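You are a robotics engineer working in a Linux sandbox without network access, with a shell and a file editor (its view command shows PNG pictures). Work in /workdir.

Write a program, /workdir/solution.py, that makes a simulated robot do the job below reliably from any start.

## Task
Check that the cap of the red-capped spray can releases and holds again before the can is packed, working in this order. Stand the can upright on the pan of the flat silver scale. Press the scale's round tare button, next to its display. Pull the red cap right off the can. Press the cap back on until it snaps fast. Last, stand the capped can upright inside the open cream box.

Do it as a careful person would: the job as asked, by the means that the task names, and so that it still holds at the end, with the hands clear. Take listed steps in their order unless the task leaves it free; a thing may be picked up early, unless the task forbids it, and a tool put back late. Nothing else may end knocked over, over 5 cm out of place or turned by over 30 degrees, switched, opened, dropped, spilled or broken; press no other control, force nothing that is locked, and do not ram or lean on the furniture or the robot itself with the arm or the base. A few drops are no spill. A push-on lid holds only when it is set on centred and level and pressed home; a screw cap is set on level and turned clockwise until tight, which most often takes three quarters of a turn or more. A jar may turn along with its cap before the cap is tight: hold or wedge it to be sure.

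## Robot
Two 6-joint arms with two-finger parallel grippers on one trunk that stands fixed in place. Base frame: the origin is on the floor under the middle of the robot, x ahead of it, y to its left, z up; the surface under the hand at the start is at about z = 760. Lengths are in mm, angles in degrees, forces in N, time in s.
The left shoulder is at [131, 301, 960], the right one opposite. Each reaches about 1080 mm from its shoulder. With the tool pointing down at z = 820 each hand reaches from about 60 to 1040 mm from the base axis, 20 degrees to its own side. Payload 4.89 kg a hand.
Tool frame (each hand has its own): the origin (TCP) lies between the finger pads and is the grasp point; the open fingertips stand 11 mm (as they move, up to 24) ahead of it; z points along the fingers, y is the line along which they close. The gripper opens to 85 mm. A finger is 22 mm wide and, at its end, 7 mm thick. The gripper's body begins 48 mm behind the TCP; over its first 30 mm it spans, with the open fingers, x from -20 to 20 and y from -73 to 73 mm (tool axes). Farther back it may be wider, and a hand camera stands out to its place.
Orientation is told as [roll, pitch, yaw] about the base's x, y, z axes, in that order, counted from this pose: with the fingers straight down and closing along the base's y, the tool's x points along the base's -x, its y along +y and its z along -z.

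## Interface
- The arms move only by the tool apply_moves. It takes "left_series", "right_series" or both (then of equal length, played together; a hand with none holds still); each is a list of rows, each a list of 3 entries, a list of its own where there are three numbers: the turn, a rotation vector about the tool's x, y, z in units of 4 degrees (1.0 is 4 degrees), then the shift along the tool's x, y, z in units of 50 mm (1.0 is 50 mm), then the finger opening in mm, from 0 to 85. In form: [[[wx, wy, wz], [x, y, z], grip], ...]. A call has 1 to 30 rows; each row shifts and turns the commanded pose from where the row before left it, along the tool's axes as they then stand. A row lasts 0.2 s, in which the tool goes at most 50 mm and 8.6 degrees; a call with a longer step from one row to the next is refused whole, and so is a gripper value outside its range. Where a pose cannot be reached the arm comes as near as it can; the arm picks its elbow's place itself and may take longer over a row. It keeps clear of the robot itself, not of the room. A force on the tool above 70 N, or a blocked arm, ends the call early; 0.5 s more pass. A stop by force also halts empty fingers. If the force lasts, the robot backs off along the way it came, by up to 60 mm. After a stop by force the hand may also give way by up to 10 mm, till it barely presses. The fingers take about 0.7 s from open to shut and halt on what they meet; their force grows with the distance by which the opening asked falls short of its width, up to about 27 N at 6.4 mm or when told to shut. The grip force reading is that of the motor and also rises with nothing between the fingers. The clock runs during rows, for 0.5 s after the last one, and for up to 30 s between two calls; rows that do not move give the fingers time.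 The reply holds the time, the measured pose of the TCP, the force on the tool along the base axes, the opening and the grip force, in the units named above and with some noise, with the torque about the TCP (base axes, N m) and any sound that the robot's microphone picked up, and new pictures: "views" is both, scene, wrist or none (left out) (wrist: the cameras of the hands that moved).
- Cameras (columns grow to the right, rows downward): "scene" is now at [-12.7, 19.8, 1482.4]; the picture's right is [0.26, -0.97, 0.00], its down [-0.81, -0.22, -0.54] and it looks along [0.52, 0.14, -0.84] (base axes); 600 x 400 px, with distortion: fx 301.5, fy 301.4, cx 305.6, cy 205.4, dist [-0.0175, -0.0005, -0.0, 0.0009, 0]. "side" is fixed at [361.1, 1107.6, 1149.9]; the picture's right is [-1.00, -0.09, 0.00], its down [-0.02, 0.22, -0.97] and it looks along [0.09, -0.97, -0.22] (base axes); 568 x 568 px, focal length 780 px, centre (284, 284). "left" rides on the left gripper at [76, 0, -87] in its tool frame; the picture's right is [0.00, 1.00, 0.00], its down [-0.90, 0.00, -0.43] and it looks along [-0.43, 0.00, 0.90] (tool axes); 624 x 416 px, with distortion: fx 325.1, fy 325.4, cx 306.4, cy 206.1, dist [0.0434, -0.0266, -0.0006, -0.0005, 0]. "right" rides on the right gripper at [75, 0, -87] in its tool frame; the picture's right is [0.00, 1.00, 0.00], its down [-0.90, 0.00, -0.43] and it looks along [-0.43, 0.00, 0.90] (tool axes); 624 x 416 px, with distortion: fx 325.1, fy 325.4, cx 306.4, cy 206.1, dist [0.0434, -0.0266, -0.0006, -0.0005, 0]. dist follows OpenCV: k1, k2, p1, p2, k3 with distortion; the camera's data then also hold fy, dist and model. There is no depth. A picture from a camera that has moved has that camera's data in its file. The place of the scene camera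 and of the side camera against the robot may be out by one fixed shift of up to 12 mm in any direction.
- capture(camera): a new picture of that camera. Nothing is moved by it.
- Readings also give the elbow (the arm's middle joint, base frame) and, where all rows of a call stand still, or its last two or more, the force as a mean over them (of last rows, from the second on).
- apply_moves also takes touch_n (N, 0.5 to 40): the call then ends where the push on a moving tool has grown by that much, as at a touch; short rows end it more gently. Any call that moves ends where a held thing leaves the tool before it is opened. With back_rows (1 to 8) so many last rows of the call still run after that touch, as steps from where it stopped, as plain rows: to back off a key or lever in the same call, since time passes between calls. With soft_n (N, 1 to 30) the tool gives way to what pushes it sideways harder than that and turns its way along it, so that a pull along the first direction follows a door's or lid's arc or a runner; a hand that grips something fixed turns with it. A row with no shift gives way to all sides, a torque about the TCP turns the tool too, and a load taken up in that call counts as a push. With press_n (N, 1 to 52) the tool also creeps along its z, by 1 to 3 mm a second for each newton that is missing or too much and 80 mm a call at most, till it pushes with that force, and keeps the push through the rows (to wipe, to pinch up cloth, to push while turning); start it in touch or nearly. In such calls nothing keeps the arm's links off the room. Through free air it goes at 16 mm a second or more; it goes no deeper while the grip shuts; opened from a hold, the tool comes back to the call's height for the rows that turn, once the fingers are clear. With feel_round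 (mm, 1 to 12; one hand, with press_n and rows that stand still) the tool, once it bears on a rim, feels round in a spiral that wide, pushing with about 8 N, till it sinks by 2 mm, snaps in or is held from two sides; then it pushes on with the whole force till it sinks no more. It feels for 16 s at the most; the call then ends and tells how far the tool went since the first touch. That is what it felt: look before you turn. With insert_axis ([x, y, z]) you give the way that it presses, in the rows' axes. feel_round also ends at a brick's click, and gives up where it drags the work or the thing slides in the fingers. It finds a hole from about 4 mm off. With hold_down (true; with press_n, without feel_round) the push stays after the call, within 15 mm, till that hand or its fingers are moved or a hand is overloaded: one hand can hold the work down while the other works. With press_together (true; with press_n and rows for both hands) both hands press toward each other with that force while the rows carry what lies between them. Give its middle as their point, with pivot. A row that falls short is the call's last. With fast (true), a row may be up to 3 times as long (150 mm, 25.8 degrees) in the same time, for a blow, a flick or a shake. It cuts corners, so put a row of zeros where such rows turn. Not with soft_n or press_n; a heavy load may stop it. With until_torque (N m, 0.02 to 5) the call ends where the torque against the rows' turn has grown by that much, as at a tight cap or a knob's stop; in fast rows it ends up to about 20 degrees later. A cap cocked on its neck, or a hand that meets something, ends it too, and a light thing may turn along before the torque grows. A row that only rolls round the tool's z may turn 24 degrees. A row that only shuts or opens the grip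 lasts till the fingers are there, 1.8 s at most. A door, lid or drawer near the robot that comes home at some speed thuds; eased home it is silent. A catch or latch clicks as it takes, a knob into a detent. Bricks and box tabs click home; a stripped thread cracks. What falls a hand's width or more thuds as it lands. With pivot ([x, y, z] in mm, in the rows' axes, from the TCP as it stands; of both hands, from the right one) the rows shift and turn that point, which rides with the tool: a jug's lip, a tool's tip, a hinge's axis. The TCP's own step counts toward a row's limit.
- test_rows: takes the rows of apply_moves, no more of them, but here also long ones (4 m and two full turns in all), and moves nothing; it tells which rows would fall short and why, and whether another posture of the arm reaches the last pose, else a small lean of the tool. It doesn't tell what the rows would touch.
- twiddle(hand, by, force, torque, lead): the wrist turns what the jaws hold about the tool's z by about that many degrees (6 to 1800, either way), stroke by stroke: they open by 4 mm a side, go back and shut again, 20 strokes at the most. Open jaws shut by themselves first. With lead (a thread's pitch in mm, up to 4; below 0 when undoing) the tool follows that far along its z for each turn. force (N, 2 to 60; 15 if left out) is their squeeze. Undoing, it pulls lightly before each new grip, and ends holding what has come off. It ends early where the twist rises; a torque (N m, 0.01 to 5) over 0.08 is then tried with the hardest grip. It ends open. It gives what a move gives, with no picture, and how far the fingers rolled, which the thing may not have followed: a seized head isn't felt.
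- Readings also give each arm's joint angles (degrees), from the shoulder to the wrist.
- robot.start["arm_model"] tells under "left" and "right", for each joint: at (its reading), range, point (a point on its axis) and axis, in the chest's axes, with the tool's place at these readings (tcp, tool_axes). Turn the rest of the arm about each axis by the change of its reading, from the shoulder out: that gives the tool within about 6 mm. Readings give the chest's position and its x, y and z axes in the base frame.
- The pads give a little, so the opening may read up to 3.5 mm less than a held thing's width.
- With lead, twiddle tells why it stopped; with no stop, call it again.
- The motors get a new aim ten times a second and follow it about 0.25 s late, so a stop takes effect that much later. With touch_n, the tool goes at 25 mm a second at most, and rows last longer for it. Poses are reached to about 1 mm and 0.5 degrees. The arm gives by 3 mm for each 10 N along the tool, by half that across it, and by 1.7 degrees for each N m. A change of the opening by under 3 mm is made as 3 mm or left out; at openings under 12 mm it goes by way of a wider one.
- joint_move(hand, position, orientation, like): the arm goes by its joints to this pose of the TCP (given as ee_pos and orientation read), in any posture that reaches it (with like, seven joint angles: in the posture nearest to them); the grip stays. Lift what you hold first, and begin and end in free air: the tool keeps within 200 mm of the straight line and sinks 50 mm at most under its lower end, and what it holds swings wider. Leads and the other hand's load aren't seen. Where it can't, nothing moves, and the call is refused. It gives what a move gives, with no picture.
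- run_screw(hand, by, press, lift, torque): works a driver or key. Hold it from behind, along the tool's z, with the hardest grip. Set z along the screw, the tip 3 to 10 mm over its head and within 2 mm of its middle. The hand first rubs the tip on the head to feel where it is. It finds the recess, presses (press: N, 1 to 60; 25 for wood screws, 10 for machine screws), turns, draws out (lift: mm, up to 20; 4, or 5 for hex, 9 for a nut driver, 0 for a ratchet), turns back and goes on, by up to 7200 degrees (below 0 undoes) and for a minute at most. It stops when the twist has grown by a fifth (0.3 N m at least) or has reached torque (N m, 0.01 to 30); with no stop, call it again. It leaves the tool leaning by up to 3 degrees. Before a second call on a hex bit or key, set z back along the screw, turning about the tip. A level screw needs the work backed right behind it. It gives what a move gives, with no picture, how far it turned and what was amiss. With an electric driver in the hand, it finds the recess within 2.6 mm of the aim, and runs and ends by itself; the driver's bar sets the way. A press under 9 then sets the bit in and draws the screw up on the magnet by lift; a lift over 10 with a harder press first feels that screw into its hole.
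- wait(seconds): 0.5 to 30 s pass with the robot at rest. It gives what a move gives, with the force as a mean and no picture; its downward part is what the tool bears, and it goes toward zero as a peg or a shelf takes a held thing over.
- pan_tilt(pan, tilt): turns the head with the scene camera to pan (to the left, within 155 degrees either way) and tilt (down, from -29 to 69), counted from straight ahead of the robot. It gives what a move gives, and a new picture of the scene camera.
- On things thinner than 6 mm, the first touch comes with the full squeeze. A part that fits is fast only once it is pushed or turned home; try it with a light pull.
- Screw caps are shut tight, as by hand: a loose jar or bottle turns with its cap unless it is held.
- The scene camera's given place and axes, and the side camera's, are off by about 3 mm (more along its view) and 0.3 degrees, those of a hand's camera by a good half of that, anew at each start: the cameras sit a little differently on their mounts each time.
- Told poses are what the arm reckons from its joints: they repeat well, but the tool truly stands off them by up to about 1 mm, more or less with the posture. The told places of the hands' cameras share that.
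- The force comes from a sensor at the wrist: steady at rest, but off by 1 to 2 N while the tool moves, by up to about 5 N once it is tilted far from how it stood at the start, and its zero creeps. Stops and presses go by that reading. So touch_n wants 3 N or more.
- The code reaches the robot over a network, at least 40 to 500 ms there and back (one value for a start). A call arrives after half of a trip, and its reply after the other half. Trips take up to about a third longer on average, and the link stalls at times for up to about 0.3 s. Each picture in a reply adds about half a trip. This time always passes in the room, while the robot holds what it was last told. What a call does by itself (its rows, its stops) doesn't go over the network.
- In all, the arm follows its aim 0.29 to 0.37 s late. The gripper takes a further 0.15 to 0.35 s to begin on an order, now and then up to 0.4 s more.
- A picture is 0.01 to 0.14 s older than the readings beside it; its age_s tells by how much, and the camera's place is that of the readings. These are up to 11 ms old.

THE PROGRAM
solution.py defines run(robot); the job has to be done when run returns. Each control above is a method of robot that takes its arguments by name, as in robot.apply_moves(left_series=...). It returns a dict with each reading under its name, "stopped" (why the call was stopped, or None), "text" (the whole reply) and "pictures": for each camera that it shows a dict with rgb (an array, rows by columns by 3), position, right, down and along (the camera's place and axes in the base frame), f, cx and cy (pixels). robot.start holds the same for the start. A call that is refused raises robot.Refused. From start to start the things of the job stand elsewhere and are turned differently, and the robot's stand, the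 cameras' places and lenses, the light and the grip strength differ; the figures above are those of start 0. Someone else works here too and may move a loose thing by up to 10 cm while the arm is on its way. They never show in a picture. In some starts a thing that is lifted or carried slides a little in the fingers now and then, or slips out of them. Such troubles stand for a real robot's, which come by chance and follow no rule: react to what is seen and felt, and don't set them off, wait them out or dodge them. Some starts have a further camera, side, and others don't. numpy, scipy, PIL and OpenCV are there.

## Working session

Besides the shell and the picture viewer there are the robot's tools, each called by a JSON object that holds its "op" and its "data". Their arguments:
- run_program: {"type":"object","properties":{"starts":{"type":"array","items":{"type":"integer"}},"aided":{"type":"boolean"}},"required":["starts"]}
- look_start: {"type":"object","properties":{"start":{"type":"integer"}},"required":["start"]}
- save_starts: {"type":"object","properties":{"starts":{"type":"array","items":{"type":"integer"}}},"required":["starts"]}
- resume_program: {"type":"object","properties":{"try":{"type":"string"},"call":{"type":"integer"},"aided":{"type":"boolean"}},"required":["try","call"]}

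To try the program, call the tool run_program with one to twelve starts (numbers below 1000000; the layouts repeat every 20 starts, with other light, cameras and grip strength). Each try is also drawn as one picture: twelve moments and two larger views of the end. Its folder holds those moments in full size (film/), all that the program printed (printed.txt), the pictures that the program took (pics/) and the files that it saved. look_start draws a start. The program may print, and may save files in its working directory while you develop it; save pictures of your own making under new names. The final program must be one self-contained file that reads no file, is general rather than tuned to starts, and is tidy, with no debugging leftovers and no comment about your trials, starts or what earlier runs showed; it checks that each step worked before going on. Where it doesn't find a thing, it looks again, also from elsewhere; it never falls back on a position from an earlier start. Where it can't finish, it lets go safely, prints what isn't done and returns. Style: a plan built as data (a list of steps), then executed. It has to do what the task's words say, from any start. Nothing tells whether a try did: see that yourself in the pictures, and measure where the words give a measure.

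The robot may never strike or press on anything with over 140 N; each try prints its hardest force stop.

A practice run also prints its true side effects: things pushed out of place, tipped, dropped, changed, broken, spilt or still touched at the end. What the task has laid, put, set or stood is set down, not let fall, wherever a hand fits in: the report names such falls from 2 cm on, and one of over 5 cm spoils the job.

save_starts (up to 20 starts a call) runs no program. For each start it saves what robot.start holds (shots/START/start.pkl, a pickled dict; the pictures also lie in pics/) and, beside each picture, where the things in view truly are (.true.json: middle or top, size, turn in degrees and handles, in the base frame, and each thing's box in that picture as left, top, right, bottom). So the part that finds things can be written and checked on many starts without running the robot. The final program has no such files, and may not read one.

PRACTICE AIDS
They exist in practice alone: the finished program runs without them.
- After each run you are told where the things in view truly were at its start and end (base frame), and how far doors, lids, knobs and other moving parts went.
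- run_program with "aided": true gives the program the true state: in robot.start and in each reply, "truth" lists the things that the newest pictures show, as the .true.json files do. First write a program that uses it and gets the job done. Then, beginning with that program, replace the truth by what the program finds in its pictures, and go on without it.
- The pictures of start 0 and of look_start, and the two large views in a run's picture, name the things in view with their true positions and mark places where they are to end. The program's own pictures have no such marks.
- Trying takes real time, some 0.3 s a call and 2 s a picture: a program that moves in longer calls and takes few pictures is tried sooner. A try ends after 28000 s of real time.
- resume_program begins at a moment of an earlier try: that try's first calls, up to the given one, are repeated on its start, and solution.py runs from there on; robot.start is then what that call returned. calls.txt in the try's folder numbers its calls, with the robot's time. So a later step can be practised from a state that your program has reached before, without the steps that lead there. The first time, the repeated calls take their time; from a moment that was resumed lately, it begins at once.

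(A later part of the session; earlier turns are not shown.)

```bash
cd /workdir && cat src/40_hand.py; sed -n 305,346p src/50_job.py
```

```text
# ---------------------------------------------------------------- moving

OPEN, SHUT, SHUT_TIP = 85.0, 0.0, 23.5
ROW_TIME, MOST_ROWS = 0.2, 30
WRIST_RANGE, LOOK_LEANS = 172.0, (0.0, -22.0, 22.0)
TRAVEL_Z, LOOK_Z, RETREAT = TABLE_Z + 270, TABLE_Z + 320, 75.0
TOOL_LENGTH, WRIST_LINK, FOREARM_OFFSET, WRIST_RADIUS, ARM_LENGTH = 242.0, 100.0, 127.0, 68.0, 790.0
FINGERS_DOWN = np.diag([-1.0, 1.0, -1.0])
CAMERA_AT, CAMERA_SIGHT = np.array([76.0, 0.0, -87.0]), np.array([-0.43, 0.0, 0.9])
# The open gripper as blocks in the tool's frame: fingertips, knuckles, palm, camera and shaft.
GRIPPER = np.array([[(-11, 43, -20), (11, 50, 18)], [(-11, -50, -20), (11, -43, 18)],
                    [(-15, 43, -48), (15, 64, -20)], [(-15, -64, -48), (15, -43, -20)],
                    [(-20, -73, -78), (20, 73, -48)], [(55, -22, -112), (95, 22, -75)],
                    [(-40, -45, -280), (40, 45, -78)]], float)
GRIPPER_POINTS = np.array([point for block in GRIPPER for point in product(
    *(np.linspace(low, high, int((high - low) / 25) + 2) for low, high in block.T))])


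class Trouble(Exception):
    """Something has not gone as planned."""


def tool_axes(yaw, lean):
    """Fingers down and tipped by lean toward the heading yaw; the camera looks that way too."""
    return turn("z", yaw) @ turn("y", -lean) @ FINGERS_DOWN


def slope(axis, yaw):
    """How far an axis is tipped from the vertical toward the heading yaw."""
    return float(np.degrees(np.arctan2(axis @ heading(yaw), axis[2])))


def tips_at(point, yaw, lean):
    """Where a hand has to be for the tips of its shut fingers to be at a point."""
    return point - SHUT_TIP * tool_axes(yaw, lean)[:, 2]


def in_free_air(place):
    return at(place, max(place[2], TRAVEL_Z))


def drawn_back(place, yaw, lean):
    """Where level fingers are clear of the can that they held; others leave it straight up."""
    return place + RETREAT * (lean < -75) * heading(yaw)


def yaw_and_lean(axes):
    yaw = bearing(axes[:, 1]) - 90
    return yaw, -slope(-axes[:, 2], yaw)


class Link:
    """The robot, its latest readings and what it has heard lately."""

    def __init__(self, robot):
        self.robot = robot
        self.reading = dict(robot.start)
        self.sounds = ""

    def call(self, control, **arguments):
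        try:
            reply = getattr(self.robot, control)(**arguments)
        except self.robot.Refused as refusal:
            raise Trouble(f"{control} was refused: {refusal}") from None
        self.reading.update(reply)
        self.sounds += " ".join(line for line in reply["text"].splitlines() if line.startswith("heard"))
        return reply

    def wait(self, seconds):
        self.call("wait", seconds=seconds)

    def listen(self):
        self.sounds = ""

    def heard(self, sound):
        return sound in self.sounds


class Hand:
    """One arm. Its fingers always close along a level line, so a pose is a place, a yaw and a lean."""

    def __init__(self, link, name):
        self.link, self.name = link, name
        self.side = 1 if name == "left" else -1
        joints = np.array(link.reading["arm_model"][name]["point"]) + link.reading["chest position"]
        self.base = joints[0]
        self.wrist_offset = flat_distance(joints[0], joints[1])
        self.opening = OPEN
        self.load = self.bias = self.idle_force = None
        self.stay()

    def read(self, key):
        return np.array(self.link.reading[f"{self.name}_{key}"], float)

    @property
    def place(self):
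        return self.read("ee_pos")

    @property
    def axes(self):
        return turn("xyz", self.read("orientation")) @ FINGERS_DOWN

    @property
    def force(self):
        return self.read("ft_force")

    @property
    def holding(self):
        """Whether the fingers are shut on something about as wide as the can."""
        return self.opening == SHUT and 45 < self.read("finger_gap") < 2 * CAN_RADIUS + 5

    @property
    def held(self):
        """The pose of what the hand holds."""
        return Can(self.place + self.axes @ self.load.cap, self.axes @ self.load.axis)

    @property
    def weight(self):
        """How much harder the hand is pulled down than before it took hold."""
        return float(self.idle_force[2] - self.force[2])

    def in_fingers(self, can):
        """A pose in the tool's frame, centred between the fingers."""
        cap, axis = (np.array([can.cap - self.place, can.axis]) @ self.axes) * (1, 0, 1)
        return Can(cap, unit(axis))

    def take(self, can):
        """Shut the fingers on the can or on its cap, and note how it looks there."""
        self.idle_force = self.force
        self.set_fingers(SHUT)
        if not self.holding:
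            self.set_fingers(OPEN)
            raise Trouble(f"the {self.name} hand closed on nothing")
        self.load, self.bias = self.in_fingers(can), np.zeros(3)
        self.bias = self.seen_shift(self.picture(), UP, heading(self.yaw))

    def seen_shift(self, view, *ways):
        """How far along these ways the held cap is seen off its expected place, in the tool's frame."""
        look = Colours(view, last_row=view.project(self.place)[1])
        expected = Can(self.held.cap + self.axes @ self.bias, self.held.axis)
        seen = refine_can([look], expected, whole=False, shifts=np.array(ways), tilts=(), spread=12.0)
        return (seen.cap - expected.cap) @ self.axes * (look.quality(seen, whole=False)[0] > 0.5)

    def check_load(self):
        """Look whether the load has slid in the fingers; give the picture."""
        view = self.picture()
        if not self.holding:
            raise Trouble(f"the {self.name} hand lost what it held")
        slid = self.seen_shift(view, UP)
        if np.linalg.norm(slid) > 3:
            self.load = Can(self.load.cap + slid, self.load.axis)
        return view

    def stay(self):
        """Take the measured pose as the one that is wanted and was last ordered."""
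        self.aim, self.ordered = self.place, (self.place, self.axes)
        self.yaw, self.lean = yaw_and_lean(self.axes)

    def reach(self, place):
        return flat_distance(place, self.base)

    def outward(self, place):
        return bearing(place - self.base)

    def arm_heading(self, place):
        """The way the arm points while its wrist is over a place."""
        offset = np.arcsin(self.wrist_offset / max(self.reach(place), self.wrist_offset))
        return self.outward(place) + self.side * np.degrees(offset)

    def wrist(self, place, axes):
        """The wrist's two joints at a pose of the tool, and how far they are from lining up (0 to 1)."""
        outer = place - TOOL_LENGTH * axes[:, 2]
        link = np.cross(axes[:, 2], heading(self.arm_heading(outer) + 90))
        bend = max(np.linalg.norm(link), 1e-6)
        return outer, outer - WRIST_LINK * link / bend, bend

    def hull(self, place, axes):
        """Points on the gripper, on the wrist and on the forearm's end at a pose of the tool."""
        outer, inner, _ = self.wrist(place, axes)
        forearm = inner + FOREARM_OFFSET * heading(self.arm_heading(outer) + 90 * self.side)
        joints = np.linspace(inner, forearm, 3)[:, None] + WRIST_RADIUS * sphere(30)
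        return np.concatenate([place + GRIPPER_POINTS @ axes.T, *joints])

    def strain(self, place, yaw, lean=0.0):
        """How far a pose lies outside those that the arm takes with ease."""
        outer, inner, bend = self.wrist(place, tool_axes(yaw, lean))
        stretch = np.sqrt(max(np.sum((inner - self.base) ** 2) - self.wrist_offset ** 2, 0.0))
        return max(stretch - ARM_LENGTH, 300 - self.reach(outer), 260 - np.hypot(*outer[:2]),
                   200 * (0.45 - bend), 0.0)

    def reachable_yaw(self, yaw, place):
        """The nearest yaw within the wrist's range, counted on from the way the arm points."""
        middle = self.arm_heading(place)
        return middle + np.clip(wrap(yaw - middle), -WRIST_RANGE, WRIST_RANGE)

    def gap(self, points):
        """How far points lie outside the gripper."""
        local = ((points - self.place) @ self.axes)[:, None]
        return np.maximum(GRIPPER[:, 0] - local, local - GRIPPER[:, 1]).max(axis=2).min(axis=1)

    def move(self, place=None, yaw=None, lean=None, opening=None, speed=220.0, spin=36.0,
             touch=None, bearing_on=False):
        """Go straight to a pose at this speed (mm/s) and spin (degrees/s).

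        With touch, stop where the force has grown by that much, and tell whether it did.
        A hand that bears on something moves on from its last order, not from where it is.
        """
        if not bearing_on:
            self.ordered = self.place, self.axes
        self.aim = self.aim if place is None else np.array(place, float)
        self.yaw = self.reachable_yaw(self.yaw if yaw is None else yaw, self.aim)
        self.lean = self.lean if lean is None else lean
        loaded = self.holding and opening is None
        self.opening = self.opening if opening is None else opening
        rows = self.rows(self.ordered, (self.aim, self.yaw, self.lean), speed, spin, loaded and not touch)
        rows += [self.still_row()] * (2 if bearing_on else 0)
        self.ordered = self.aim, tool_axes(self.yaw, self.lean)
        options, stop = {"touch_n": touch} if touch else {}, None
        try:
            while rows and not stop:
                options[f"{self.name}_series"], rows = rows[:MOST_ROWS], rows[MOST_ROWS:]
                stop = self.link.call("apply_moves", **options)["stopped"]
            if loaded and not (self.holding and "left the tool" not in (stop or "")):
                raise Trouble(f"the {self.name} hand lost what it held")
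            if stop and not touch:
                raise Trouble(f"the {self.name} arm was stopped")
            if not stop and not bearing_on and np.linalg.norm(self.place - self.aim) > 10:
                raise Trouble(f"the {self.name} hand fell short of its aim")
        except Trouble:
            self.stay()
            raise
        if stop:
            self.stay()
        return bool(stop)

    def rows(self, start, end, speed, spin, eased=False):
        """The rows that lead from a place with its tool axes to a pose."""
        yaw, lean = yaw_and_lean(start[1])
        nearest = self.reachable_yaw(yaw, start[0])
        first = np.r_[start[0], nearest + wrap(yaw - nearest), lean]
        way = np.hstack(end) - first
        seconds = max(np.linalg.norm(way[:3]) / speed, np.linalg.norm(way[3:]) / spin, ROW_TIME)
        shares = np.linspace(0, 1, int(np.ceil(seconds / ROW_TIME * (1.5 if eased else 1))) + 1)[1:]
        if eased:
            shares -= np.sin(2 * np.pi * shares) / (4 * np.pi)
        stages = [start] + [(pose[:3], tool_axes(*pose[3:])) for pose in first + shares[:, None] * way]
        return [[(Rotation.from_matrix(axes.T @ next_axes).as_rotvec(degrees=True) / 4).tolist(),
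                 ((next_place - place) @ axes / 50).tolist(), self.opening]
                for (place, axes), (next_place, next_axes) in zip(stages, stages[1:])]

    def still_row(self):
        return [[0.0] * 3, [0.0] * 3, self.opening]

    def can_reach(self, poses):
        """Whether the arm could go straight to these poses, one after the other."""
        start, rows = (self.place, self.axes), []
        for place, yaw, lean in poses:
            yaw = self.reachable_yaw(yaw, place)
            rows += self.rows(start, (place, yaw, lean), 750.0, 120.0)
            start = place, tool_axes(yaw, lean)
        reply = self.link.call("test_rows", **{f"{self.name}_series": rows[:MOST_ROWS]})
        return "fall short" not in reply["text"]

    def can_travel(self, places, yaw, lean):
        """Whether the arm could go by way of the free air to these places."""
        return self.can_reach((place, yaw, lean) for place in (in_free_air(places[0]), *places))

    def shift(self, by, **options):
        return self.move(self.aim + by, **options)

    def rest(self, rows=1, **options):
        return self.link.call("apply_moves", **{f"{self.name}_series": [self.still_row()] * rows}, **options)

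    def set_fingers(self, opening):
        self.opening = opening
        self.rest()

    def picture(self):
        """A picture from the hand at rest; the readings that come with it are steady too."""
        return View(self.rest(2, views="wrist")["pictures"][self.name])

    def withdraw(self):
        """Take the empty hand out of the things and up into free air."""
        if self.aim[2] < TRAVEL_Z - 5:
            if self.lean < -75:
                with suppress(Trouble):
                    self.move(drawn_back(self.aim, self.yaw, self.lean), speed=120.0)
            self.move(in_free_air(self.aim), speed=160.0)

    def travel(self, place, yaw, lean=0.0, opening=OPEN):
        """Bring the empty hand to a pose by way of the free air."""
        self.withdraw()
        self.move(in_free_air(place), yaw, lean, opening)
        if place[2] < TRAVEL_Z:
            self.move(place, speed=160.0)

    def look_from(self, target, yaw, z=LOOK_Z, beside=0.0, lean=0.0):
        """Where the hand has to be to have a target in the middle of its picture."""
        camera, sight = np.array([CAMERA_AT, CAMERA_SIGHT]) @ tool_axes(yaw, lean).T
        place = target + sight * (z + camera[2] - target[2]) / sight[2] - camera
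        return place + beside * heading(yaw + 90)

    def look_at(self, target, z=LOOK_Z, besides=(0.0,), hidden=lambda camera: 0.0):
        """Pictures of a target, from easy poses where little hides it; none if the arm can't get there."""
        def stations(yaw, lean):
            return [self.look_from(target, yaw, z, beside, lean) for beside in besides]

        def effort(option):
            yaw, lean = option
            return abs(yaw - outward) / 10 + abs(lean) + sum(
                self.strain(place, yaw, lean) + hidden(place + tool_axes(yaw, lean) @ CAMERA_AT)
                for place in stations(yaw, lean))

        outward, views = self.outward(target), []
        for yaw, lean in sorted(product(outward + np.arange(-150, 151, 15), LOOK_LEANS), key=effort)[:20]:
            if self.can_travel(stations(yaw, lean), yaw, lean):
                for place in stations(yaw, lean):
                    self.travel(place, yaw, lean)
                    views.append(self.picture())
                break
        return views

    def park(self):
        """Put the hand out of the other's way, unless it holds something."""
        place = at(self.base + (370, self.side * 130, 0), TABLE_Z + 390)
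        if not self.holding and np.linalg.norm(self.aim - place) > 5:
            self.travel(place, 0.0)
        hand.shift((PAN_Z + CLEARANCE - self.support(hand.aim)) * UP, speed=60.0)
        self.check_grip(hand)

    def check_grip(self, hand):
        """Look at the held can; put it down again if it hangs by the very tips of the fingers."""
        hand.check_load()
        self.can = hand.held
        if (hand.place - self.can.foot) @ self.can.axis > CAN_HEIGHT - LEAST_HOLD:
            self.let_go(hand)
            raise Trouble("the can has slid in the fingers")

    def carry(self, hand, place, yaw=None, lean=None, **options):
        """Move a loaded hand, and keep track of where its load was last."""
        try:
            return hand.move(place, yaw, lean, **{"speed": CARRY_SPEED, **options})
        finally:
            self.can = hand.held

    def hold_at(self, hand, point, yaw=None, height=0.0, **options):
        """Move the load, upright, until the point at this height over the can's foot is there."""
        yaw = hand.reachable_yaw(hand.yaw if yaw is None else yaw, point)
        lean = slope(FINGERS_DOWN @ hand.load.axis, 0.0)
        return self.carry(hand, point - tool_axes(yaw, lean) @ hand.load.along(height), yaw, lean, **options)

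    def hold_over(self, hand, flat, spot, z, askew):
        """Hold the can over a spot of the scale or the box; follow that if it has been moved."""
        for _ in range(4):
            self.hold_at(hand, at(flat.point(spot), z), flat.yaw + askew)
            moved = find_moved(hand.check_load(), flat)
            if not moved:
                break
            flat = moved
        return flat

    def set_down(self, hand, foot):
        """Lower the held can until it bears on what is at this point, and let go."""
        touched = (self.hold_at(hand, foot + 12 * UP, touch=5)
                   or self.hold_at(hand, foot - 30 * UP, touch=4, speed=8.0))
        if touched:
            hand.check_load()
        if not touched or hand.held.foot[2] > foot[2] + 12:
            self.hold_at(hand, at(foot, hand.held.foot[2] + CLEARANCE))
```

```bash
cd /workdir && cat src/00_head.py src/10_view.py src/20_flat.py src/25_panel.py
```

```text
"""Weigh, tare, uncap, recap and pack a spray can with a two-armed robot.

The left hand stands the can on the scale, presses the tare button and holds the can's body.
The right hand pulls the cap off, presses it home again and stands the can in the box.
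Lengths are in mm, angles in degrees and forces in N; places are in the robot's base frame.
"""
from collections import namedtuple
from contextlib import suppress
from functools import partial
from itertools import cycle, product

import cv2
import numpy as np
from scipy.optimize import least_squares
from scipy.spatial.transform import Rotation

# The things of the job.
TABLE_Z = 760.0
CAN_RADIUS, CAN_HEIGHT, CAP_HEIGHT = 33.0, 176.0, 46.0
PAN_Z, BOX_FLOOR_Z, RIM_Z = TABLE_Z + 18, TABLE_Z + 3, TABLE_Z + 177
Outline = namedtuple("Outline", "length width corner z")
SCALE = Outline(219.0, 169.0, 19.0, PAN_Z)
BOX = Outline(276.0, 197.0, 37.0, RIM_Z - 2)
BOX_LIP, BOX_TAPER = 10.0, 18.0
LATCH_REACH, LATCH_Z = (158.0, 45.0), RIM_Z - 55
PAN_AT, DISPLAY_AT, BUTTON_AT = (18.0, 0.0), (-85.5, 0.0), (-85.5, -55.0)
BUTTON_RADIUS, BUTTON_Z = 9.0, PAN_Z + 3
WORK_MIDDLE, WORK_REACH, MOVED_REACH = (500.0, 0.0), 600.0, 130.0

UP = np.array([0.0, 0.0, 1.0])


# ---------------------------------------------------------------- geometry

def turn(axes, degrees):
    return Rotation.from_euler(axes, degrees, degrees=True).as_matrix()


def heading(degrees):
    return np.array([np.cos(np.radians(degrees)), np.sin(np.radians(degrees)), 0.0])


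def bearing(vector):
    return float(np.degrees(np.arctan2(vector[1], vector[0])))


def wrap(degrees, period=360.0):
    return (degrees + period / 2) % period - period / 2


def unit(vector):
    return vector / np.linalg.norm(vector)


def at(point, z):
    return np.array([point[0], point[1], z], float)


def flat_distance(a, b):
    return float(np.hypot(a[0] - b[0], a[1] - b[1]))


class Flat(namedtuple("Flat", "x y yaw shape score")):
    """A level rounded rectangle: the scale's plate or the box's rim."""

    @property
    def middle(self):
        return np.array([self.x, self.y, self.shape.z])

    def point(self, local):
        local = np.asarray(local, float)
        return (self.middle + local[..., :1] * heading(self.yaw)
                + local[..., 1:2] * heading(self.yaw + 90))

    def local(self, point):
        offset = np.asarray(point, float)[..., :2] - (self.x, self.y)
        return offset @ turn("z", self.yaw)[:2, :2]

    def gap(self, point):
        """Level distance of points from the outline, below zero inside it."""
        core = np.array(self.shape[:2]) / 2 - self.shape.corner
        beyond = np.abs(self.local(point)) - core
        return (np.linalg.norm(np.maximum(beyond, 0), axis=-1)
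                + np.minimum(beyond.max(axis=-1), 0) - self.shape.corner)


# ---------------------------------------------------------------- seeing

class View:
    """A picture together with the geometry of the camera that took it."""

    def __init__(self, picture):
        self.rgb = np.ascontiguousarray(picture["rgb"], dtype=np.uint8)
        self.origin = np.array(picture["position"], float)
        self.axes = np.array([picture[k] for k in ("right", "down", "along")], float)
        self.focal = np.array([picture["f"], picture.get("fy", picture["f"])], float)
        self.centre = np.array([picture["cx"], picture["cy"]], float)
        self.dist = np.array(picture.get("dist", np.zeros(5)), float)
        self.size = np.array(self.rgb.shape[1::-1])

    def project(self, points):
        """Pixels of base-frame points; what lies behind the camera lands far outside."""
        local = (np.asarray(points, float) - self.origin) @ self.axes.T
        depth = np.maximum(local[..., 2], 1.0)
        x, y = local[..., 0] / depth, local[..., 1] / depth
        k1, k2, p1, p2, k3 = self.dist
        r2 = np.minimum(x * x + y * y, 2.5)
        gain = 1 + r2 * (k1 + r2 * (k2 + r2 * k3))
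        x, y = np.clip(x, -8, 8), np.clip(y, -8, 8)
        u = x * gain + 2 * p1 * x * y + p2 * (r2 + 2 * x * x)
        v = y * gain + 2 * p2 * x * y + p1 * (r2 + 2 * y * y)
        return np.stack([u, v], -1) * self.focal + self.centre - 0.5

    def at_height(self, pixel, z):
        """The point at height z that is seen at this pixel."""
        plain = (np.asarray(pixel, float) + 0.5 - self.centre) / self.focal
        x, y = cv2.undistortPoints(plain.reshape(1, 1, 2), np.eye(3), self.dist).ravel()
        ray = np.array([x, y, 1.0]) @ self.axes
        return self.origin + ray * (z - self.origin[2]) / min(ray[2], -1e-3)

    def sees(self, points, margin=2):
        pixels = self.project(points)
        return np.all((pixels >= margin) & (pixels <= self.size - 1 - margin), axis=-1)

    def sample(self, image, points):
        """Values of an image of this view at a two-dimensional array of points."""
        pixels = self.project(points).astype(np.float32)
        return cv2.remap(image, pixels[..., 0], pixels[..., 1], cv2.INTER_LINEAR,
                         borderMode=cv2.BORDER_REPLICATE)


def outline_points(shape, spacing=9.0):
    """Points round a rounded rectangle, in its own frame, and their inward normals."""
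    half = np.array(shape[:2]) / 2 - shape.corner
    points, normals = [], []
    for side in range(4):
        out, along = heading(90 * side)[:2], heading(90 * side + 90)[:2]
        depth, reach = half[side % 2], half[1 - side % 2]
        for s in np.linspace(-reach, reach, int(2 * reach / spacing) + 1):
            points.append(out * (depth + shape.corner) + along * s)
            normals.append(-out)
        for angle in (22.5, 45.0, 67.5):
            radial = heading(90 * side + angle)[:2]
            points.append(out * depth + along * reach + radial * shape.corner)
            normals.append(-radial)
    return np.array(points), np.array(normals)


def brightness(view):
    """Logarithmic brightness with the worktop's specks taken out."""
    grey = cv2.GaussianBlur(view.rgb[..., :2].mean(axis=2).astype(np.float32), (0, 0), 0.6)
    grey = cv2.morphologyEx(grey, cv2.MORPH_OPEN, np.ones((3, 3), np.uint8))
    return np.log(grey + 25)


def outline_candidates(view, bright, shape, near, reach, yaws=range(0, 180, 3), count=4, cell=3.0):
    """The best places and turns of a light outline on a darker ground, seen from straight above."""
    pad = int(np.hypot(shape.length, shape.width) / 2 / cell) + 2
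    span = np.arange(-int(reach / cell) - pad, int(reach / cell) + pad + 1) * cell
    grid = np.stack(np.broadcast_arrays(near[0] + span[None], near[1] + span[:, None], shape.z), -1)
    plan = cv2.GaussianBlur(view.sample(bright, grid), (0, 0), 1.3)
    slope = np.stack(np.gradient(plan)[::-1])
    size = np.hypot(*slope) + 1e-6
    slope *= np.tanh(size / 0.08) / size * view.sees(grid, 4)
    points, normals = outline_points(shape)
    inner = len(span) - 2 * pad
    best, best_yaw = np.full((inner, inner), -1.0), np.zeros((inner, inner))
    for yaw in yaws:
        spin = turn("z", yaw)[:2, :2].T
        total = np.zeros((inner, inner), np.float32)
        for (i, j), normal in zip(np.rint(points @ spin / cell).astype(int) + pad,
                                  (normals @ spin).astype(np.float32)):
            window = slope[:, j:j + inner, i:i + inner]
            total += normal[0] * window[0] + normal[1] * window[1]
        best_yaw[total > best] = yaw
        best = np.maximum(best, total)
    found = []
    for _ in range(count):
        j, i = np.unravel_index(best.argmax(), best.shape)
        found.append(Flat(*grid[j + pad, i + pad, :2], best_yaw[j, i], shape, 0.0))
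        best[max(j - 6, 0):j + 7, max(i - 6, 0):i + 7] = -2
    return found


def fit_outline(view, bright, flat):
    """Settle an outline on the picture's edges; its score is the share of it that lies on one."""
    points, normals = outline_points(flat.shape, 5.0)
    pixel = np.linalg.norm(flat.middle - view.origin) / view.focal[0]
    for reach in (10.0, 5.0, 3.0):
        steps = np.arange(-reach - pixel, reach + pixel + 0.01, 0.25)
        across = points[:, None] + steps[:, None] * normals[:, None]
        rise = (view.sample(bright, flat.point(across + 1.2 * pixel * normals[:, None]))
                - view.sample(bright, flat.point(across - 1.2 * pixel * normals[:, None])))
        peak = rise.argmax(axis=1)
        edge = ((rise.max(axis=1) > 0.1) & (peak > 0) & (peak < len(steps) - 1)
                & view.sees(flat.point(points), 5))
        if edge.sum() < 20:
            return flat._replace(score=0.0)
        seen = flat.point(across[np.arange(len(points)), peak])[edge]
        fit = least_squares(lambda p: Flat(*p, flat.shape, 0).gap(seen), flat[:3],
                            loss="cauchy", f_scale=pixel)
        flat = Flat(*fit.x, flat.shape, np.sum(np.abs(fit.fun) < 1.5 + pixel) / len(points))
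    return flat


def patch(view, image, flat, centre, half, cell=0.5):
    """An upright cut-out of the scale's plate; rows run along its x, columns along its y."""
    x, y = (np.arange(-h, h + 0.01, cell) + c for h, c in zip(half, centre))
    return view.sample(image, flat.point(np.stack(np.meshgrid(x, y, indexing="ij"), -1)))


def panel_contrast(view, scale):
    """How much the places of the display and the button stand out from the plain plate."""
    colour = np.log(view.rgb.astype(np.float32) + 25)

    def mean(x, y, half):
        return patch(view, colour, scale, (x, y), half, 1.0).reshape(-1, 3).mean(axis=0)

    if not view.sees(scale.point([DISPLAY_AT, BUTTON_AT])).all():
        return 0.0
    green = (mean(*DISPLAY_AT, (9, 27)) - mean(DISPLAY_AT[0] + 21, 0, (4, 27))) @ (-0.5, 1, -0.5)
    dark = (mean(BUTTON_AT[0] + 19, BUTTON_AT[1], (4, 6)) - mean(*BUTTON_AT, (6, 6))).mean()
    return float(np.clip(green / 0.08, 0, 1) + np.clip(dark / 0.5, 0, 1))


def find_scale(view, near, reach):
    """The scale, with its x pointing away from the display, or None."""
    bright = brightness(view)
    found = []
    for guess in outline_candidates(view, bright, SCALE, near, reach):
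        flat = fit_outline(view, bright, guess)
        for scale in (flat, flat._replace(yaw=flat.yaw - 180)):
            panel = panel_contrast(view, scale)
            if scale.score >= 0.55 and panel > 0.3:
                found.append((scale.score + 0.3 * panel, scale))
    return max(found, key=lambda f: f[0])[1] if found else None


def find_box(view, near, reach):
    """The box's rim, or None."""
    bright = brightness(view)
    found = []
    for guess in outline_candidates(view, bright, BOX, near, reach):
        box = fit_outline(view, bright, guess)
        points, normals = outline_points(BOX)
        rim = box.point(points + 5 * normals)
        rim = rim[view.sees(rim)]
        if box.score >= 0.5 and len(rim):
            red, green, blue = np.median(view.sample(view.rgb, rim[None])[0], axis=0)
            if green > 70 and blue < 1.25 * red:
                found.append(box)
    return max(found, key=lambda b: b.score) if found else None


def find_moved(view, flat):
    """Where a partly hidden scale or box is now, if it has clearly been moved; else None."""
    bright = brightness(view)
    yaws = flat.yaw + np.arange(-30, 31, 3)
    guesses = outline_candidates(view, bright, flat.shape, flat.middle, MOVED_REACH, yaws)
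    unmoved, *fits = (fit_outline(view, bright, guess) for guess in (flat, *guesses))
    best = max(fits, key=lambda fit: fit.score)
    best = best if best.score > unmoved.score + 0.05 else unmoved
    return best if best.score > 0.2 and flat_distance(best.middle, flat.middle) > 15 else None


def find_button(view, scale):
    """The middle of the tare button: a dark disc on the plate near where it is due. Or None."""
    cell, half = 0.5, 26.0
    grey = np.log(view.rgb.mean(axis=2).astype(np.float32) + 25)
    top = scale._replace(shape=SCALE._replace(z=BUTTON_Z - 1))
    cut = cv2.GaussianBlur(patch(view, grey, top, BUTTON_AT, (half, half), cell), (0, 0), 1.0)
    pad = int((BUTTON_RADIUS + 3) / cell)
    inner = len(cut) - 2 * pad

    def ring(radius):
        shifts = np.rint([heading(a)[:2] * radius / cell for a in range(0, 360, 15)]).astype(int) + pad
        return np.array([cut[i:i + inner, j:j + inner] for i, j in shifts])

    step = ring(BUTTON_RADIUS + 1.5) - ring(BUTTON_RADIUS - 1.5)
    score = np.tanh(step / 0.3).mean(axis=0) + 0.1 * step.mean(axis=0)
    index = np.unravel_index(score.argmax(), score.shape)
    if np.mean(step[:, index[0], index[1]] > 0.05) < 0.6:
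        return None
    return at(top.point(BUTTON_AT + (np.array(index) + pad) * cell - half), BUTTON_Z)


def shows_zero(view, scale, button):
    """Whether the display holds the short '0 g' rather than a weight; None if it can't be read."""
    middle = scale.local(button) - BUTTON_AT + DISPLAY_AT
    if not view.sees(scale.point(middle + np.array([(0, -28), (0, 28)]))).all():
        return None
    cut = patch(view, view.rgb[..., 1].astype(np.float32), scale, middle, (8, 27))
    cut = cv2.GaussianBlur(cut, (0, 0), 0.8)
    ink = np.percentile(cv2.morphologyEx(cut, cv2.MORPH_BLACKHAT, np.ones((11, 11))), 90, axis=0)
    offset = np.abs(np.linspace(-27, 27, len(ink)))
    centre = np.percentile(ink[offset < 15], 70)
    if centre < 10:
        return None
    ends = ink[(offset > 19) & (offset < 25)].reshape(2, -1).mean(axis=1)
    return bool(ends.max() < 0.3 * centre)
```

```bash
cd /workdir && cat src/30_can.py; cat x/faults.py; cat spy.py; grep -n -i "short" runs/029_start19/log.txt | head
```

```text
class Can(namedtuple("Can", "cap axis")):
    """A pose of the can or of its cap alone: the cap's middle and the way from foot to top."""

    def along(self, height):
        """The point on the axis at this height over the can's foot."""
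        return self.cap + (height - CAP_MIDDLE) * self.axis

    @property
    def foot(self):
        return self.along(0.0)

    @property
    def tilt(self):
        return float(np.degrees(np.arccos(np.clip(self.axis[2], -1, 1))))

    def gap(self, points, whole=True):
        """How far points lie outside the can, or outside its cap alone."""
        height = (points - self.foot) @ self.axis
        radius = np.linalg.norm(points - self.foot - height[:, None] * self.axis, axis=1)
        return np.max([radius - CAN_RADIUS, height - CAN_HEIGHT,
                       (0.0 if whole else CAP_RIM) - height], axis=0)


CAP_RIM, CAP_MIDDLE, CAP_TOP = CAN_HEIGHT - CAP_HEIGHT, CAN_HEIGHT - CAP_HEIGHT / 2, CAN_HEIGHT - 2.5
CAP_RADII = (32.2, 31.5)
# Bands round the can's body: heights over the foot, what is seen there, and its weight.
BODY_BANDS = ((3.0, 12.0, "red", 0.3), (12.0, 54.0, "painted", 0.1), (54.0, 126.0, "white", 0.2))


class Colours:
    """What a picture tells about where the can's red and white bands are."""

    def __init__(self, view, last_row=np.inf):
        self.view, self.last_row = view, last_row
        rgb = cv2.GaussianBlur(view.rgb.astype(np.float32), (0, 0), 0.7)
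        r, g, b = np.moveaxis(rgb, 2, 0)
        excess = r - np.maximum(g, b) - np.maximum(g - b, 0)
        block = np.ones((5, 5), np.uint8)
        sure = (excess > 18) & (excess > 0.14 * (r + 30))
        share = excess / np.maximum(cv2.dilate(excess, block), 18)
        self.red = np.clip(2.5 * share - 0.7, 0, 1) * cv2.dilate(sure.astype(np.uint8), block)
        strong = ((excess > 25) & (excess > 0.3 * (r + 30))).astype(np.uint8)
        strong = cv2.morphologyEx(strong, cv2.MORPH_OPEN, np.ones((3, 3)))
        self.hulls = [cv2.convexHull(outline) for outline in
                      cv2.findContours(strong, cv2.RETR_EXTERNAL, cv2.CHAIN_APPROX_SIMPLE)[0]]
        # Glare and fingers hide parts of the cap: what a red patch encloses counts as undecided.
        doubt = np.zeros_like(self.red)
        for hull in self.hulls:
            cv2.fillConvexPoly(doubt, hull, 0.55)
        self.red = np.maximum(self.red, cv2.erode(doubt, block))
        grey = cv2.medianBlur(view.rgb[..., 1].copy(), 5).astype(np.float32)
        ground = np.percentile(grey, 35)
        light = np.clip((grey - 1.15 * ground) / (0.6 * ground + 10), 0, 1)
        weights = {"red": self.red, "painted": np.maximum(light, self.red), "white": light - self.red}
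        self.sums = {name: np.cumsum(np.pad(w, 1), axis=1, dtype=np.float32)
                     for name, w in weights.items()}

    def blobs(self, least=25):
        """The middles of the red patches, the largest first."""
        moments = sorted(map(cv2.moments, self.hulls), key=lambda m: -m["m00"])
        return [np.array([m["m10"], m["m01"]]) / m["m00"] for m in moments if m["m00"] >= least]

    def enclosed(self, name, loops):
        """The summed weight and the area in the picture inside each closed loop of points."""
        pixels = np.minimum(self.view.project(loops), (np.inf, self.last_row))
        after = np.roll(pixels, -1, axis=1)
        middle, rise = (pixels + after) / 2, (after - pixels)[..., 1]
        sums = cv2.remap(self.sums[name], (middle[..., 0] + 0.5).astype(np.float32),
                         (middle[..., 1] + 1).astype(np.float32), cv2.INTER_LINEAR,
                         borderMode=cv2.BORDER_REPLICATE)
        area = (middle[..., 0] * rise).sum(axis=1)
        return (sums * rise).sum(axis=1) * np.sign(area), np.abs(area)

    def agreement(self, caps, axes, whole, fine=32):
        """For each pose: the red pixels and all pixels within the cap, and the body's match (0 to 1)."""
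        sight = self.view.origin - caps
        height = (sight * axes).sum(axis=1)
        side = sight - height[:, None] * axes + 1e-6
        distance = np.linalg.norm(side, axis=1)
        front = side / distance[:, None]
        beside = np.cross(axes, front)

        def surface(angles, heights, radii):
            ring = (np.cos(angles)[..., None] * front[:, None]
                    + np.sin(angles)[..., None] * beside[:, None])
            return (caps[:, None] + radii[:, None] * ring
                    + (heights - CAP_MIDDLE)[:, None] * axes[:, None])

        rim = np.linspace(-1, 1, fine, endpoint=False)
        edge = np.linspace(0, 1, fine // 2, endpoint=False)
        sweep = np.r_[rim, np.ones_like(edge), -rim, -np.ones_like(edge)]
        rise = np.r_[np.zeros_like(rim), edge, np.ones_like(rim), 1 - edge]

        def band(name, heights, radii):
            level = np.polyval(np.polyfit(heights, radii, 1), height + CAP_MIDDLE)
            limit = np.arccos(np.clip(level / distance, -1, 1))[:, None]
            return self.enclosed(name, surface(limit * sweep, np.interp(rise, (0, 1), heights),
                                               np.interp(rise, (0, 1), radii)))

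        def end(level, radius):
            ones = np.ones(2 * fine)
            circle = np.linspace(0, 2 * np.pi, 2 * fine, endpoint=False) + np.zeros((len(caps), 1))
            return np.array(self.enclosed("red", surface(circle, level * ones, radius * ones)))

        cap = np.array(band("red", (CAP_RIM, CAP_TOP), CAP_RADII))
        cap += (height + CAP_MIDDLE > CAP_TOP) * end(CAP_TOP, CAP_RADII[1])
        body = np.zeros(len(caps))
        if whole:
            for low, high, name, weight in BODY_BANDS:
                total, area = band(name, (low, high), (CAN_RADIUS, CAN_RADIUS))
                body += weight / 0.6 * total / (area + cap[1] * (high - low) / 2500 + 1e-6)
        else:
            cap += (height + CAP_MIDDLE < CAP_RIM) * end(CAP_RIM, CAP_RADII[0])
        return cap[0], cap[1], body

    def cap_area(self, point):
        """About how many pixels the cap covers at this place."""
        offset = point - self.view.origin
        distance = np.linalg.norm(offset)
        slant = max(offset @ self.view.axes[2] / distance, 0.4)
        return 4200.0 * (self.view.focal[0] / distance) ** 2 / slant ** 3

    def quality(self, can, whole=True):
        """How fully and exactly the cap's outline holds a red patch, and the body's match."""
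        caps = np.array([can.cap, can.cap + 0.15 * (self.view.origin - can.cap)])
        red, area, body = self.agreement(caps, np.array([can.axis, can.axis]), whole)
        spill = (red[1] - red[0]) / max(area[1] - area[0], 1.0)
        return float(red[0] / max(area[0], 1.0) - spill), float(body[0])


def sphere(count):
    k = np.arange(count) + 0.5
    z = 1 - 2 * k / count
    angle = k * np.pi * (3 - np.sqrt(5))
    return np.stack([np.sqrt(1 - z * z) * np.cos(angle), np.sqrt(1 - z * z) * np.sin(angle), z], 1)


def match(looks, caps, axes, whole, anchor, fine=32):
    """The mean agreement of poses with several pictures; the anchor sets the cap's size in each."""
    total = 0.0
    for look in looks:
        red, area, body = look.agreement(caps, axes, whole, fine)
        total += (2 * red - area) / look.cap_area(anchor) + 0.5 * body
    return total / len(looks)


def refine_can(looks, can, whole=True, shifts=np.eye(3), tilts=None, spread=8.0):
    """Improve a pose by a shrinking random search over the given ways to shift and to tilt."""
    rng = np.random.default_rng(0)
    tilts = np.linalg.svd(can.axis[None])[2][1:] if tilts is None else np.reshape(tilts, (-1, 3))
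    count = len(shifts) + len(tilts)
    mean, root = np.zeros(count), np.eye(count) * spread

    def poses(p):
        axes = can.axis + 0.012 * p[:, len(shifts):] @ tilts
        return can.cap + p[:, :len(shifts)] @ shifts, axes / np.linalg.norm(axes, axis=1, keepdims=True)

    for _ in range(6 + 2 * count):
        tries = mean + rng.standard_normal((30 * count, count)) @ root
        best = tries[np.argsort(-match(looks, *poses(tries), whole, can.cap))[:5 * count]]
        root = np.linalg.qr(np.r_[(best - mean) / np.sqrt(len(best)) * 0.9, root * 0.35], mode="r")
        mean = best.mean(axis=0)
    caps, axes = poses(mean[None])
    return Can(caps[0], axes[0])


def shift_can(looks, can, whole=True):
    """Improve the place of a resting can without lifting or tilting it."""
    return refine_can(looks, can, whole, shifts=np.eye(3)[:2], tilts=(), spread=4.0)


def depth_below_cap(axes, whole=True):
    """How far the lowest point of the can, or of its cap alone, lies under the cap's middle."""
    ends = np.array([0.0 if whole else CAP_RIM, CAN_HEIGHT]) - CAP_MIDDLE
    return (CAN_RADIUS * np.sqrt(np.maximum(1 - axes[..., 2] ** 2, 0))
            - (axes[..., 2:] * ends).min(axis=-1))


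def work_area_margin(points):
    """How far points lie inside the free part of the worktop."""
    x, y = points[..., 0], points[..., 1]
    return np.minimum(np.minimum(x - 100, 800 - x), 680 - np.abs(y))


def find_can(looks, whole=True, near=None, reach=np.inf):
    """The best pose of a resting can or lone cap, from the first picture's red patches."""
    view = looks[0].view
    axes = np.r_[[UP], [heading(a) for a in range(0, 360, 8)], sphere(400)]
    axes = axes[axes[:, 2] > (-0.3 if whole else -0.01)]
    heights = depth_below_cap(axes, whole)
    usual = 0.05 * ((axes[:, 2] == 1) | (axes[:, 2] == 0))
    guesses = []
    for pixel in looks[0].blobs()[:4]:
        low = view.at_height(pixel, TABLE_Z)
        rising = view.at_height(pixel, TABLE_Z + 1) - low
        middle = low + 90 * rising
        if work_area_margin(middle) < -120 or (near is not None and flat_distance(middle, near) > reach):
            continue
        for support in (TABLE_Z, PAN_Z) if whole else (TABLE_Z, PAN_Z, PAN_Z + CAP_RIM - 8):
            caps = low + (support - TABLE_Z + heights)[:, None] * rising
            scores = match(looks, caps, axes, whole, middle, 12) + usual
            for group in (axes[:, 2] == 1, axes[:, 2] == 0, usual == 0):
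                k = np.where(group, scores, -np.inf).argmax()
                guesses.append((scores[k], Can(caps[k], axes[k])))
    if not guesses:
        return None
    guesses.sort(key=lambda guess: -guess[0])
    fits = [refine_can(looks, guess, whole) for _, guess in guesses[:5]]
    scores = match(looks, np.array([f.cap for f in fits]), np.array([f.axis for f in fits]),
                   whole, fits[0].cap)
    scores += [0.03 * (f.tilt < 6 or abs(f.tilt - 90) < 8) for f in fits]
    return fits[scores.argmax()]

# ================================================================ development: deliberate drops
_rng = None; _done = set()
def _drop(job, hand, place, yaw, lean, name):
    _done.add(name)
    _log("!! FAULT", name, np.round(place).tolist(), round(yaw), round(lean))
    yaw = hand.reachable_yaw(yaw, place)
    while not hand.can_reach([(place, yaw, lean)]) or job.clearance(hand, place, yaw, lean)[1] < 0 and name != "box":
        yaw = hand.reachable_yaw(_rng.uniform(-180, 180), place); lean -= 0.5
    hand.move(place, yaw, lean)
    job.can = hand.held
    hand.set_fingers(72.0); hand.withdraw(); hand.set_fingers(SHUT); hand.stay()
    raise Trouble("dropped on purpose")
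_carry = Bench.carry
def _carry2(self, hand, place, yaw=None, lean=None, **o):
    global _rng
    if _rng is None: _rng = np.random.default_rng(int(abs(self.box.x * 1000 + self.scale.y * 77)) + SEED)
    r = _rng; w = _where()
    if "low" in FAULTS and "low" not in _done and "stand_on_pan" in w and w.endswith("hold_at"):
        _drop(self, hand, hand.aim + (-10 * UP), r.uniform(-180, 180), r.uniform(*LEAN), "low")
    if "cap" in FAULTS and "cap" not in _done and "settle_cap" in w:
        _drop(self, hand, hand.aim + r.uniform(*CAP_OFF) * heading(r.uniform(0, 360)), hand.yaw, hand.lean, "cap")
    if "near" in FAULTS and "near" not in _done and "lift_into_box" in w and place[2] > 1100:
        _drop(self, hand, hand.aim + (-10 * UP), r.uniform(-180, 180), r.uniform(*LEAN), "near")
    if "box" in FAULTS and "box" not in _done and "lift_into_box" in w and o.get("touch"):
        _drop(self, hand, hand.aim + r.uniform(0, 40) * heading(r.uniform(0, 360)), self.box.yaw + r.choice([0, 180]) + r.uniform(-40, 40), r.uniform(*BOX_LEAN), "box")
    return _carry(self, hand, place, yaw, lean, **o)
Bench.carry = _carry2
_push = Job.push_home
def _push2(self, hand):
    if "tips" in FAULTS and "tips" not in _done:
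        _done.add("tips"); return False
    return _push(self, hand)
Job.push_home = _push2
SEED, CAP_OFF, BOX_LEAN = 0, (10, 45), (10, 35)
LEAN = (42, 55)
_lib = Job.lift_into_box
def _lib2(self, hand):
    if "wall" in FAULTS and "wall" not in _done:
        global _rng
        if _rng is None: _rng = np.random.default_rng(int(abs(self.box.x * 1000 + self.scale.y * 77)) + SEED)
        _done.add("wall")
        for _ in range(300):
            side = _rng.integers(4) * 90; n = heading(self.box.yaw + side)
            p = self.box.middle + n * ((138 if side % 180 == 0 else 98) + 105) + _rng.uniform(-50, 50) * heading(self.box.yaw + side + 90)
            yaw = self.box.yaw + side + _rng.choice([-90, 90]) + _rng.uniform(-15, 15)
            q = at(p + 62 * heading(yaw), 835); yaw = hand.reachable_yaw(yaw, q)
            if self.scale.gap(p) > 70 and 250 < p[0] < 700 and abs(p[1]) < 350 and hand.strain(q, yaw, -72) == 0 and min(self.clearance(hand, q, yaw, -72)) > 3 and hand.can_reach([(at(q, 1140), yaw, 0), (at(q, 1140), yaw, -72), (q, yaw, -72)]): break
        else:
            _log("!! no wall fault"); return _lib(self, hand)
        _log("!! FAULT wall", np.round(p).tolist(), round(yaw))
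        hand.move(at(hand.aim, 1140)); hand.move(at(q, 1140), yaw); hand.move(lean=-72); hand.move(q); self.can = hand.held
        hand.set_fingers(OPEN); hand.withdraw(); self.link.wait(2)
        can = self.locate_can(hand); m = self.middle_of(can)
        yaw = bearing(-n); t = tips_at(at(m + 60 * n, 790), yaw, 20)
        hand.travel(t, yaw, 20, SHUT); hand.shift(-n * (self.box.gap(m) + 5), speed=90.0); hand.shift(30 * n + 30 * UP); hand.withdraw()
        raise Trouble("rolled on purpose")
    return _lib(self, hand)
Job.lift_into_box = _lib2
PACK_ONLY = [PLAN[0], PLAN[-1]._replace(tries=4)]

def _off(job):
    global _rng
    if _rng is None: _rng = np.random.default_rng(int(abs(job.box.x * 1000 + job.scale.y * 77)) + SEED)
    d = _rng.uniform(40, 100) * heading(_rng.uniform(0, 360)); _log("!! FAULT off", np.round(d).tolist()); return d
_hover = Bench.hold_over
def _hover2(self, hand, flat, *a):
    if "moved" in FAULTS and flat.shape not in _done:
        _done.add(flat.shape); d = _off(self); flat = flat._replace(x=flat.x + d[0], y=flat.y + d[1], yaw=flat.yaw + _rng.uniform(-15, 15))
    return _hover(self, hand, flat, *a)
Bench.hold_over = _hover2
_grasp = Bench.grasp
def _grasp2(self, *hands):
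    if "moved" in FAULTS and "mc" not in _done:
        _done.add("mc"); self.can = Can(self.can.cap + _off(self), self.can.axis)
    return _grasp(self, *hands)
Bench.grasp = _grasp2


# ================================================================ development logging
import json, sys, traceback
_F = None
def _log(*a):
    _F.write(" ".join(str(x) for x in a) + "\n"); _F.flush()
def _r(x, n=1):
    if x is None or isinstance(x, (bool, str)): return x
    if isinstance(x, Can): return f"Can{np.round(x.cap,1).tolist()} ax{np.round(x.axis,2).tolist()}"
    if isinstance(x, Flat): return f"Flat({x.x:.1f},{x.y:.1f},{x.yaw:.1f} s{x.score:.2f})"
    return np.round(np.array(x, float), n).tolist()
def _where():
    names = [f.name for f in traceback.extract_stack() if f.name in Job.__dict__ or f.name in Bench.__dict__ or f.name in Hand.__dict__]
    return ">".join(n for n in names if n not in ("move", "shift", "carry", "rest"))
class Spy:
    def __init__(self, robot):
        self._r = robot; self.start = dict(robot.start); self.start.setdefault("arm_model", {h: {"point": [[60, 420 * k, 0], [60, 282 * k, 0]]} for h, k in (("left", 1), ("right", -1))}); self.start.setdefault("chest position", [0, 0, 960]); self.Refused = robot.Refused; self.n = 0; self.T = {}; self.h = "left"
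    def __getattr__(self, name):
        def call(**kw):
            self.n += 1
            try: r = getattr(self._r, name)(**kw)
            except Exception as e:
                _log(self.n, name, "REFUSED", e); raise
            h = "left" if "left_series" in kw or kw.get("camera") == "left" else "right" if "right_series" in kw or kw.get("camera") == "right" else getattr(self, "h", "left")
            self.h = h
            t = r.get("truth") or []
            if isinstance(t, dict): t = t["things"]
            for x in t: self.T[x["name"] + ("/top" if "top" in x else "")] = x
            c, l, b = (self.T.get(k, {}) for k in ("penetrating oil can", "lid", "A-marked box"))
            tr = f"|| can {c.get('centre')} {c.get('tilt')} lid {l.get('centre')} {l.get('tilt')} box {b.get('centre',[0])[:2]} {b.get('yaw')}" if self.T else ""
            heard = [x for x in r["text"].split("\n") if x.startswith("heard")]
            _log(self.n, name[:4], kw.get("camera", h)[0], _where(), "t%.0f" % r.get("clock", -1), r.get(h + "_ee_pos"), r.get(h + "_orientation"), "F", r.get(h + "_ft_force"), "g", r.get(h + "_finger_gap"), r.get(h + "_grasp_force"), (r["stopped"] or "")[:260], *heard, tr)
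            return r
        return call
def _wrap(name):
    f = globals()[name]
    def g(*a, **k):
        out = f(*a, **k)
        if name == "refine_can" and any(x.name == "find_can" for x in traceback.extract_stack()): return out
        q = ""
        if isinstance(out, Can):
            whole = k.get("whole", a[2] if name == "refine_can" and len(a) > 2 else a[1] if name == "find_can" and len(a) > 1 else True)
            q = [_r(l.quality(out, whole), 2) for l in a[0]]
        _log("     =", name, "xy" if "shifts" in k else "", _r(out), q)
        return out
    globals()[name] = g
for _n in ("find_can", "refine_can", "find_scale", "find_box", "find_moved", "find_button", "shows_zero"): _wrap(_n)
_run = run
_print = print
def print(*a):
    _log("!!", *a); _print(*a)
def run(robot):
    global _F
    _F = open("log.txt", "w")
    try: _run(Spy(robot))
    except Exception:
        _log(traceback.format_exc()); raise
100:!! stand the can in the box: the right hand fell short of its aim
102:!! stand the can in the box: the right hand fell short of its aim
104:!! stand the can in the box: the right hand fell short of its aim
```

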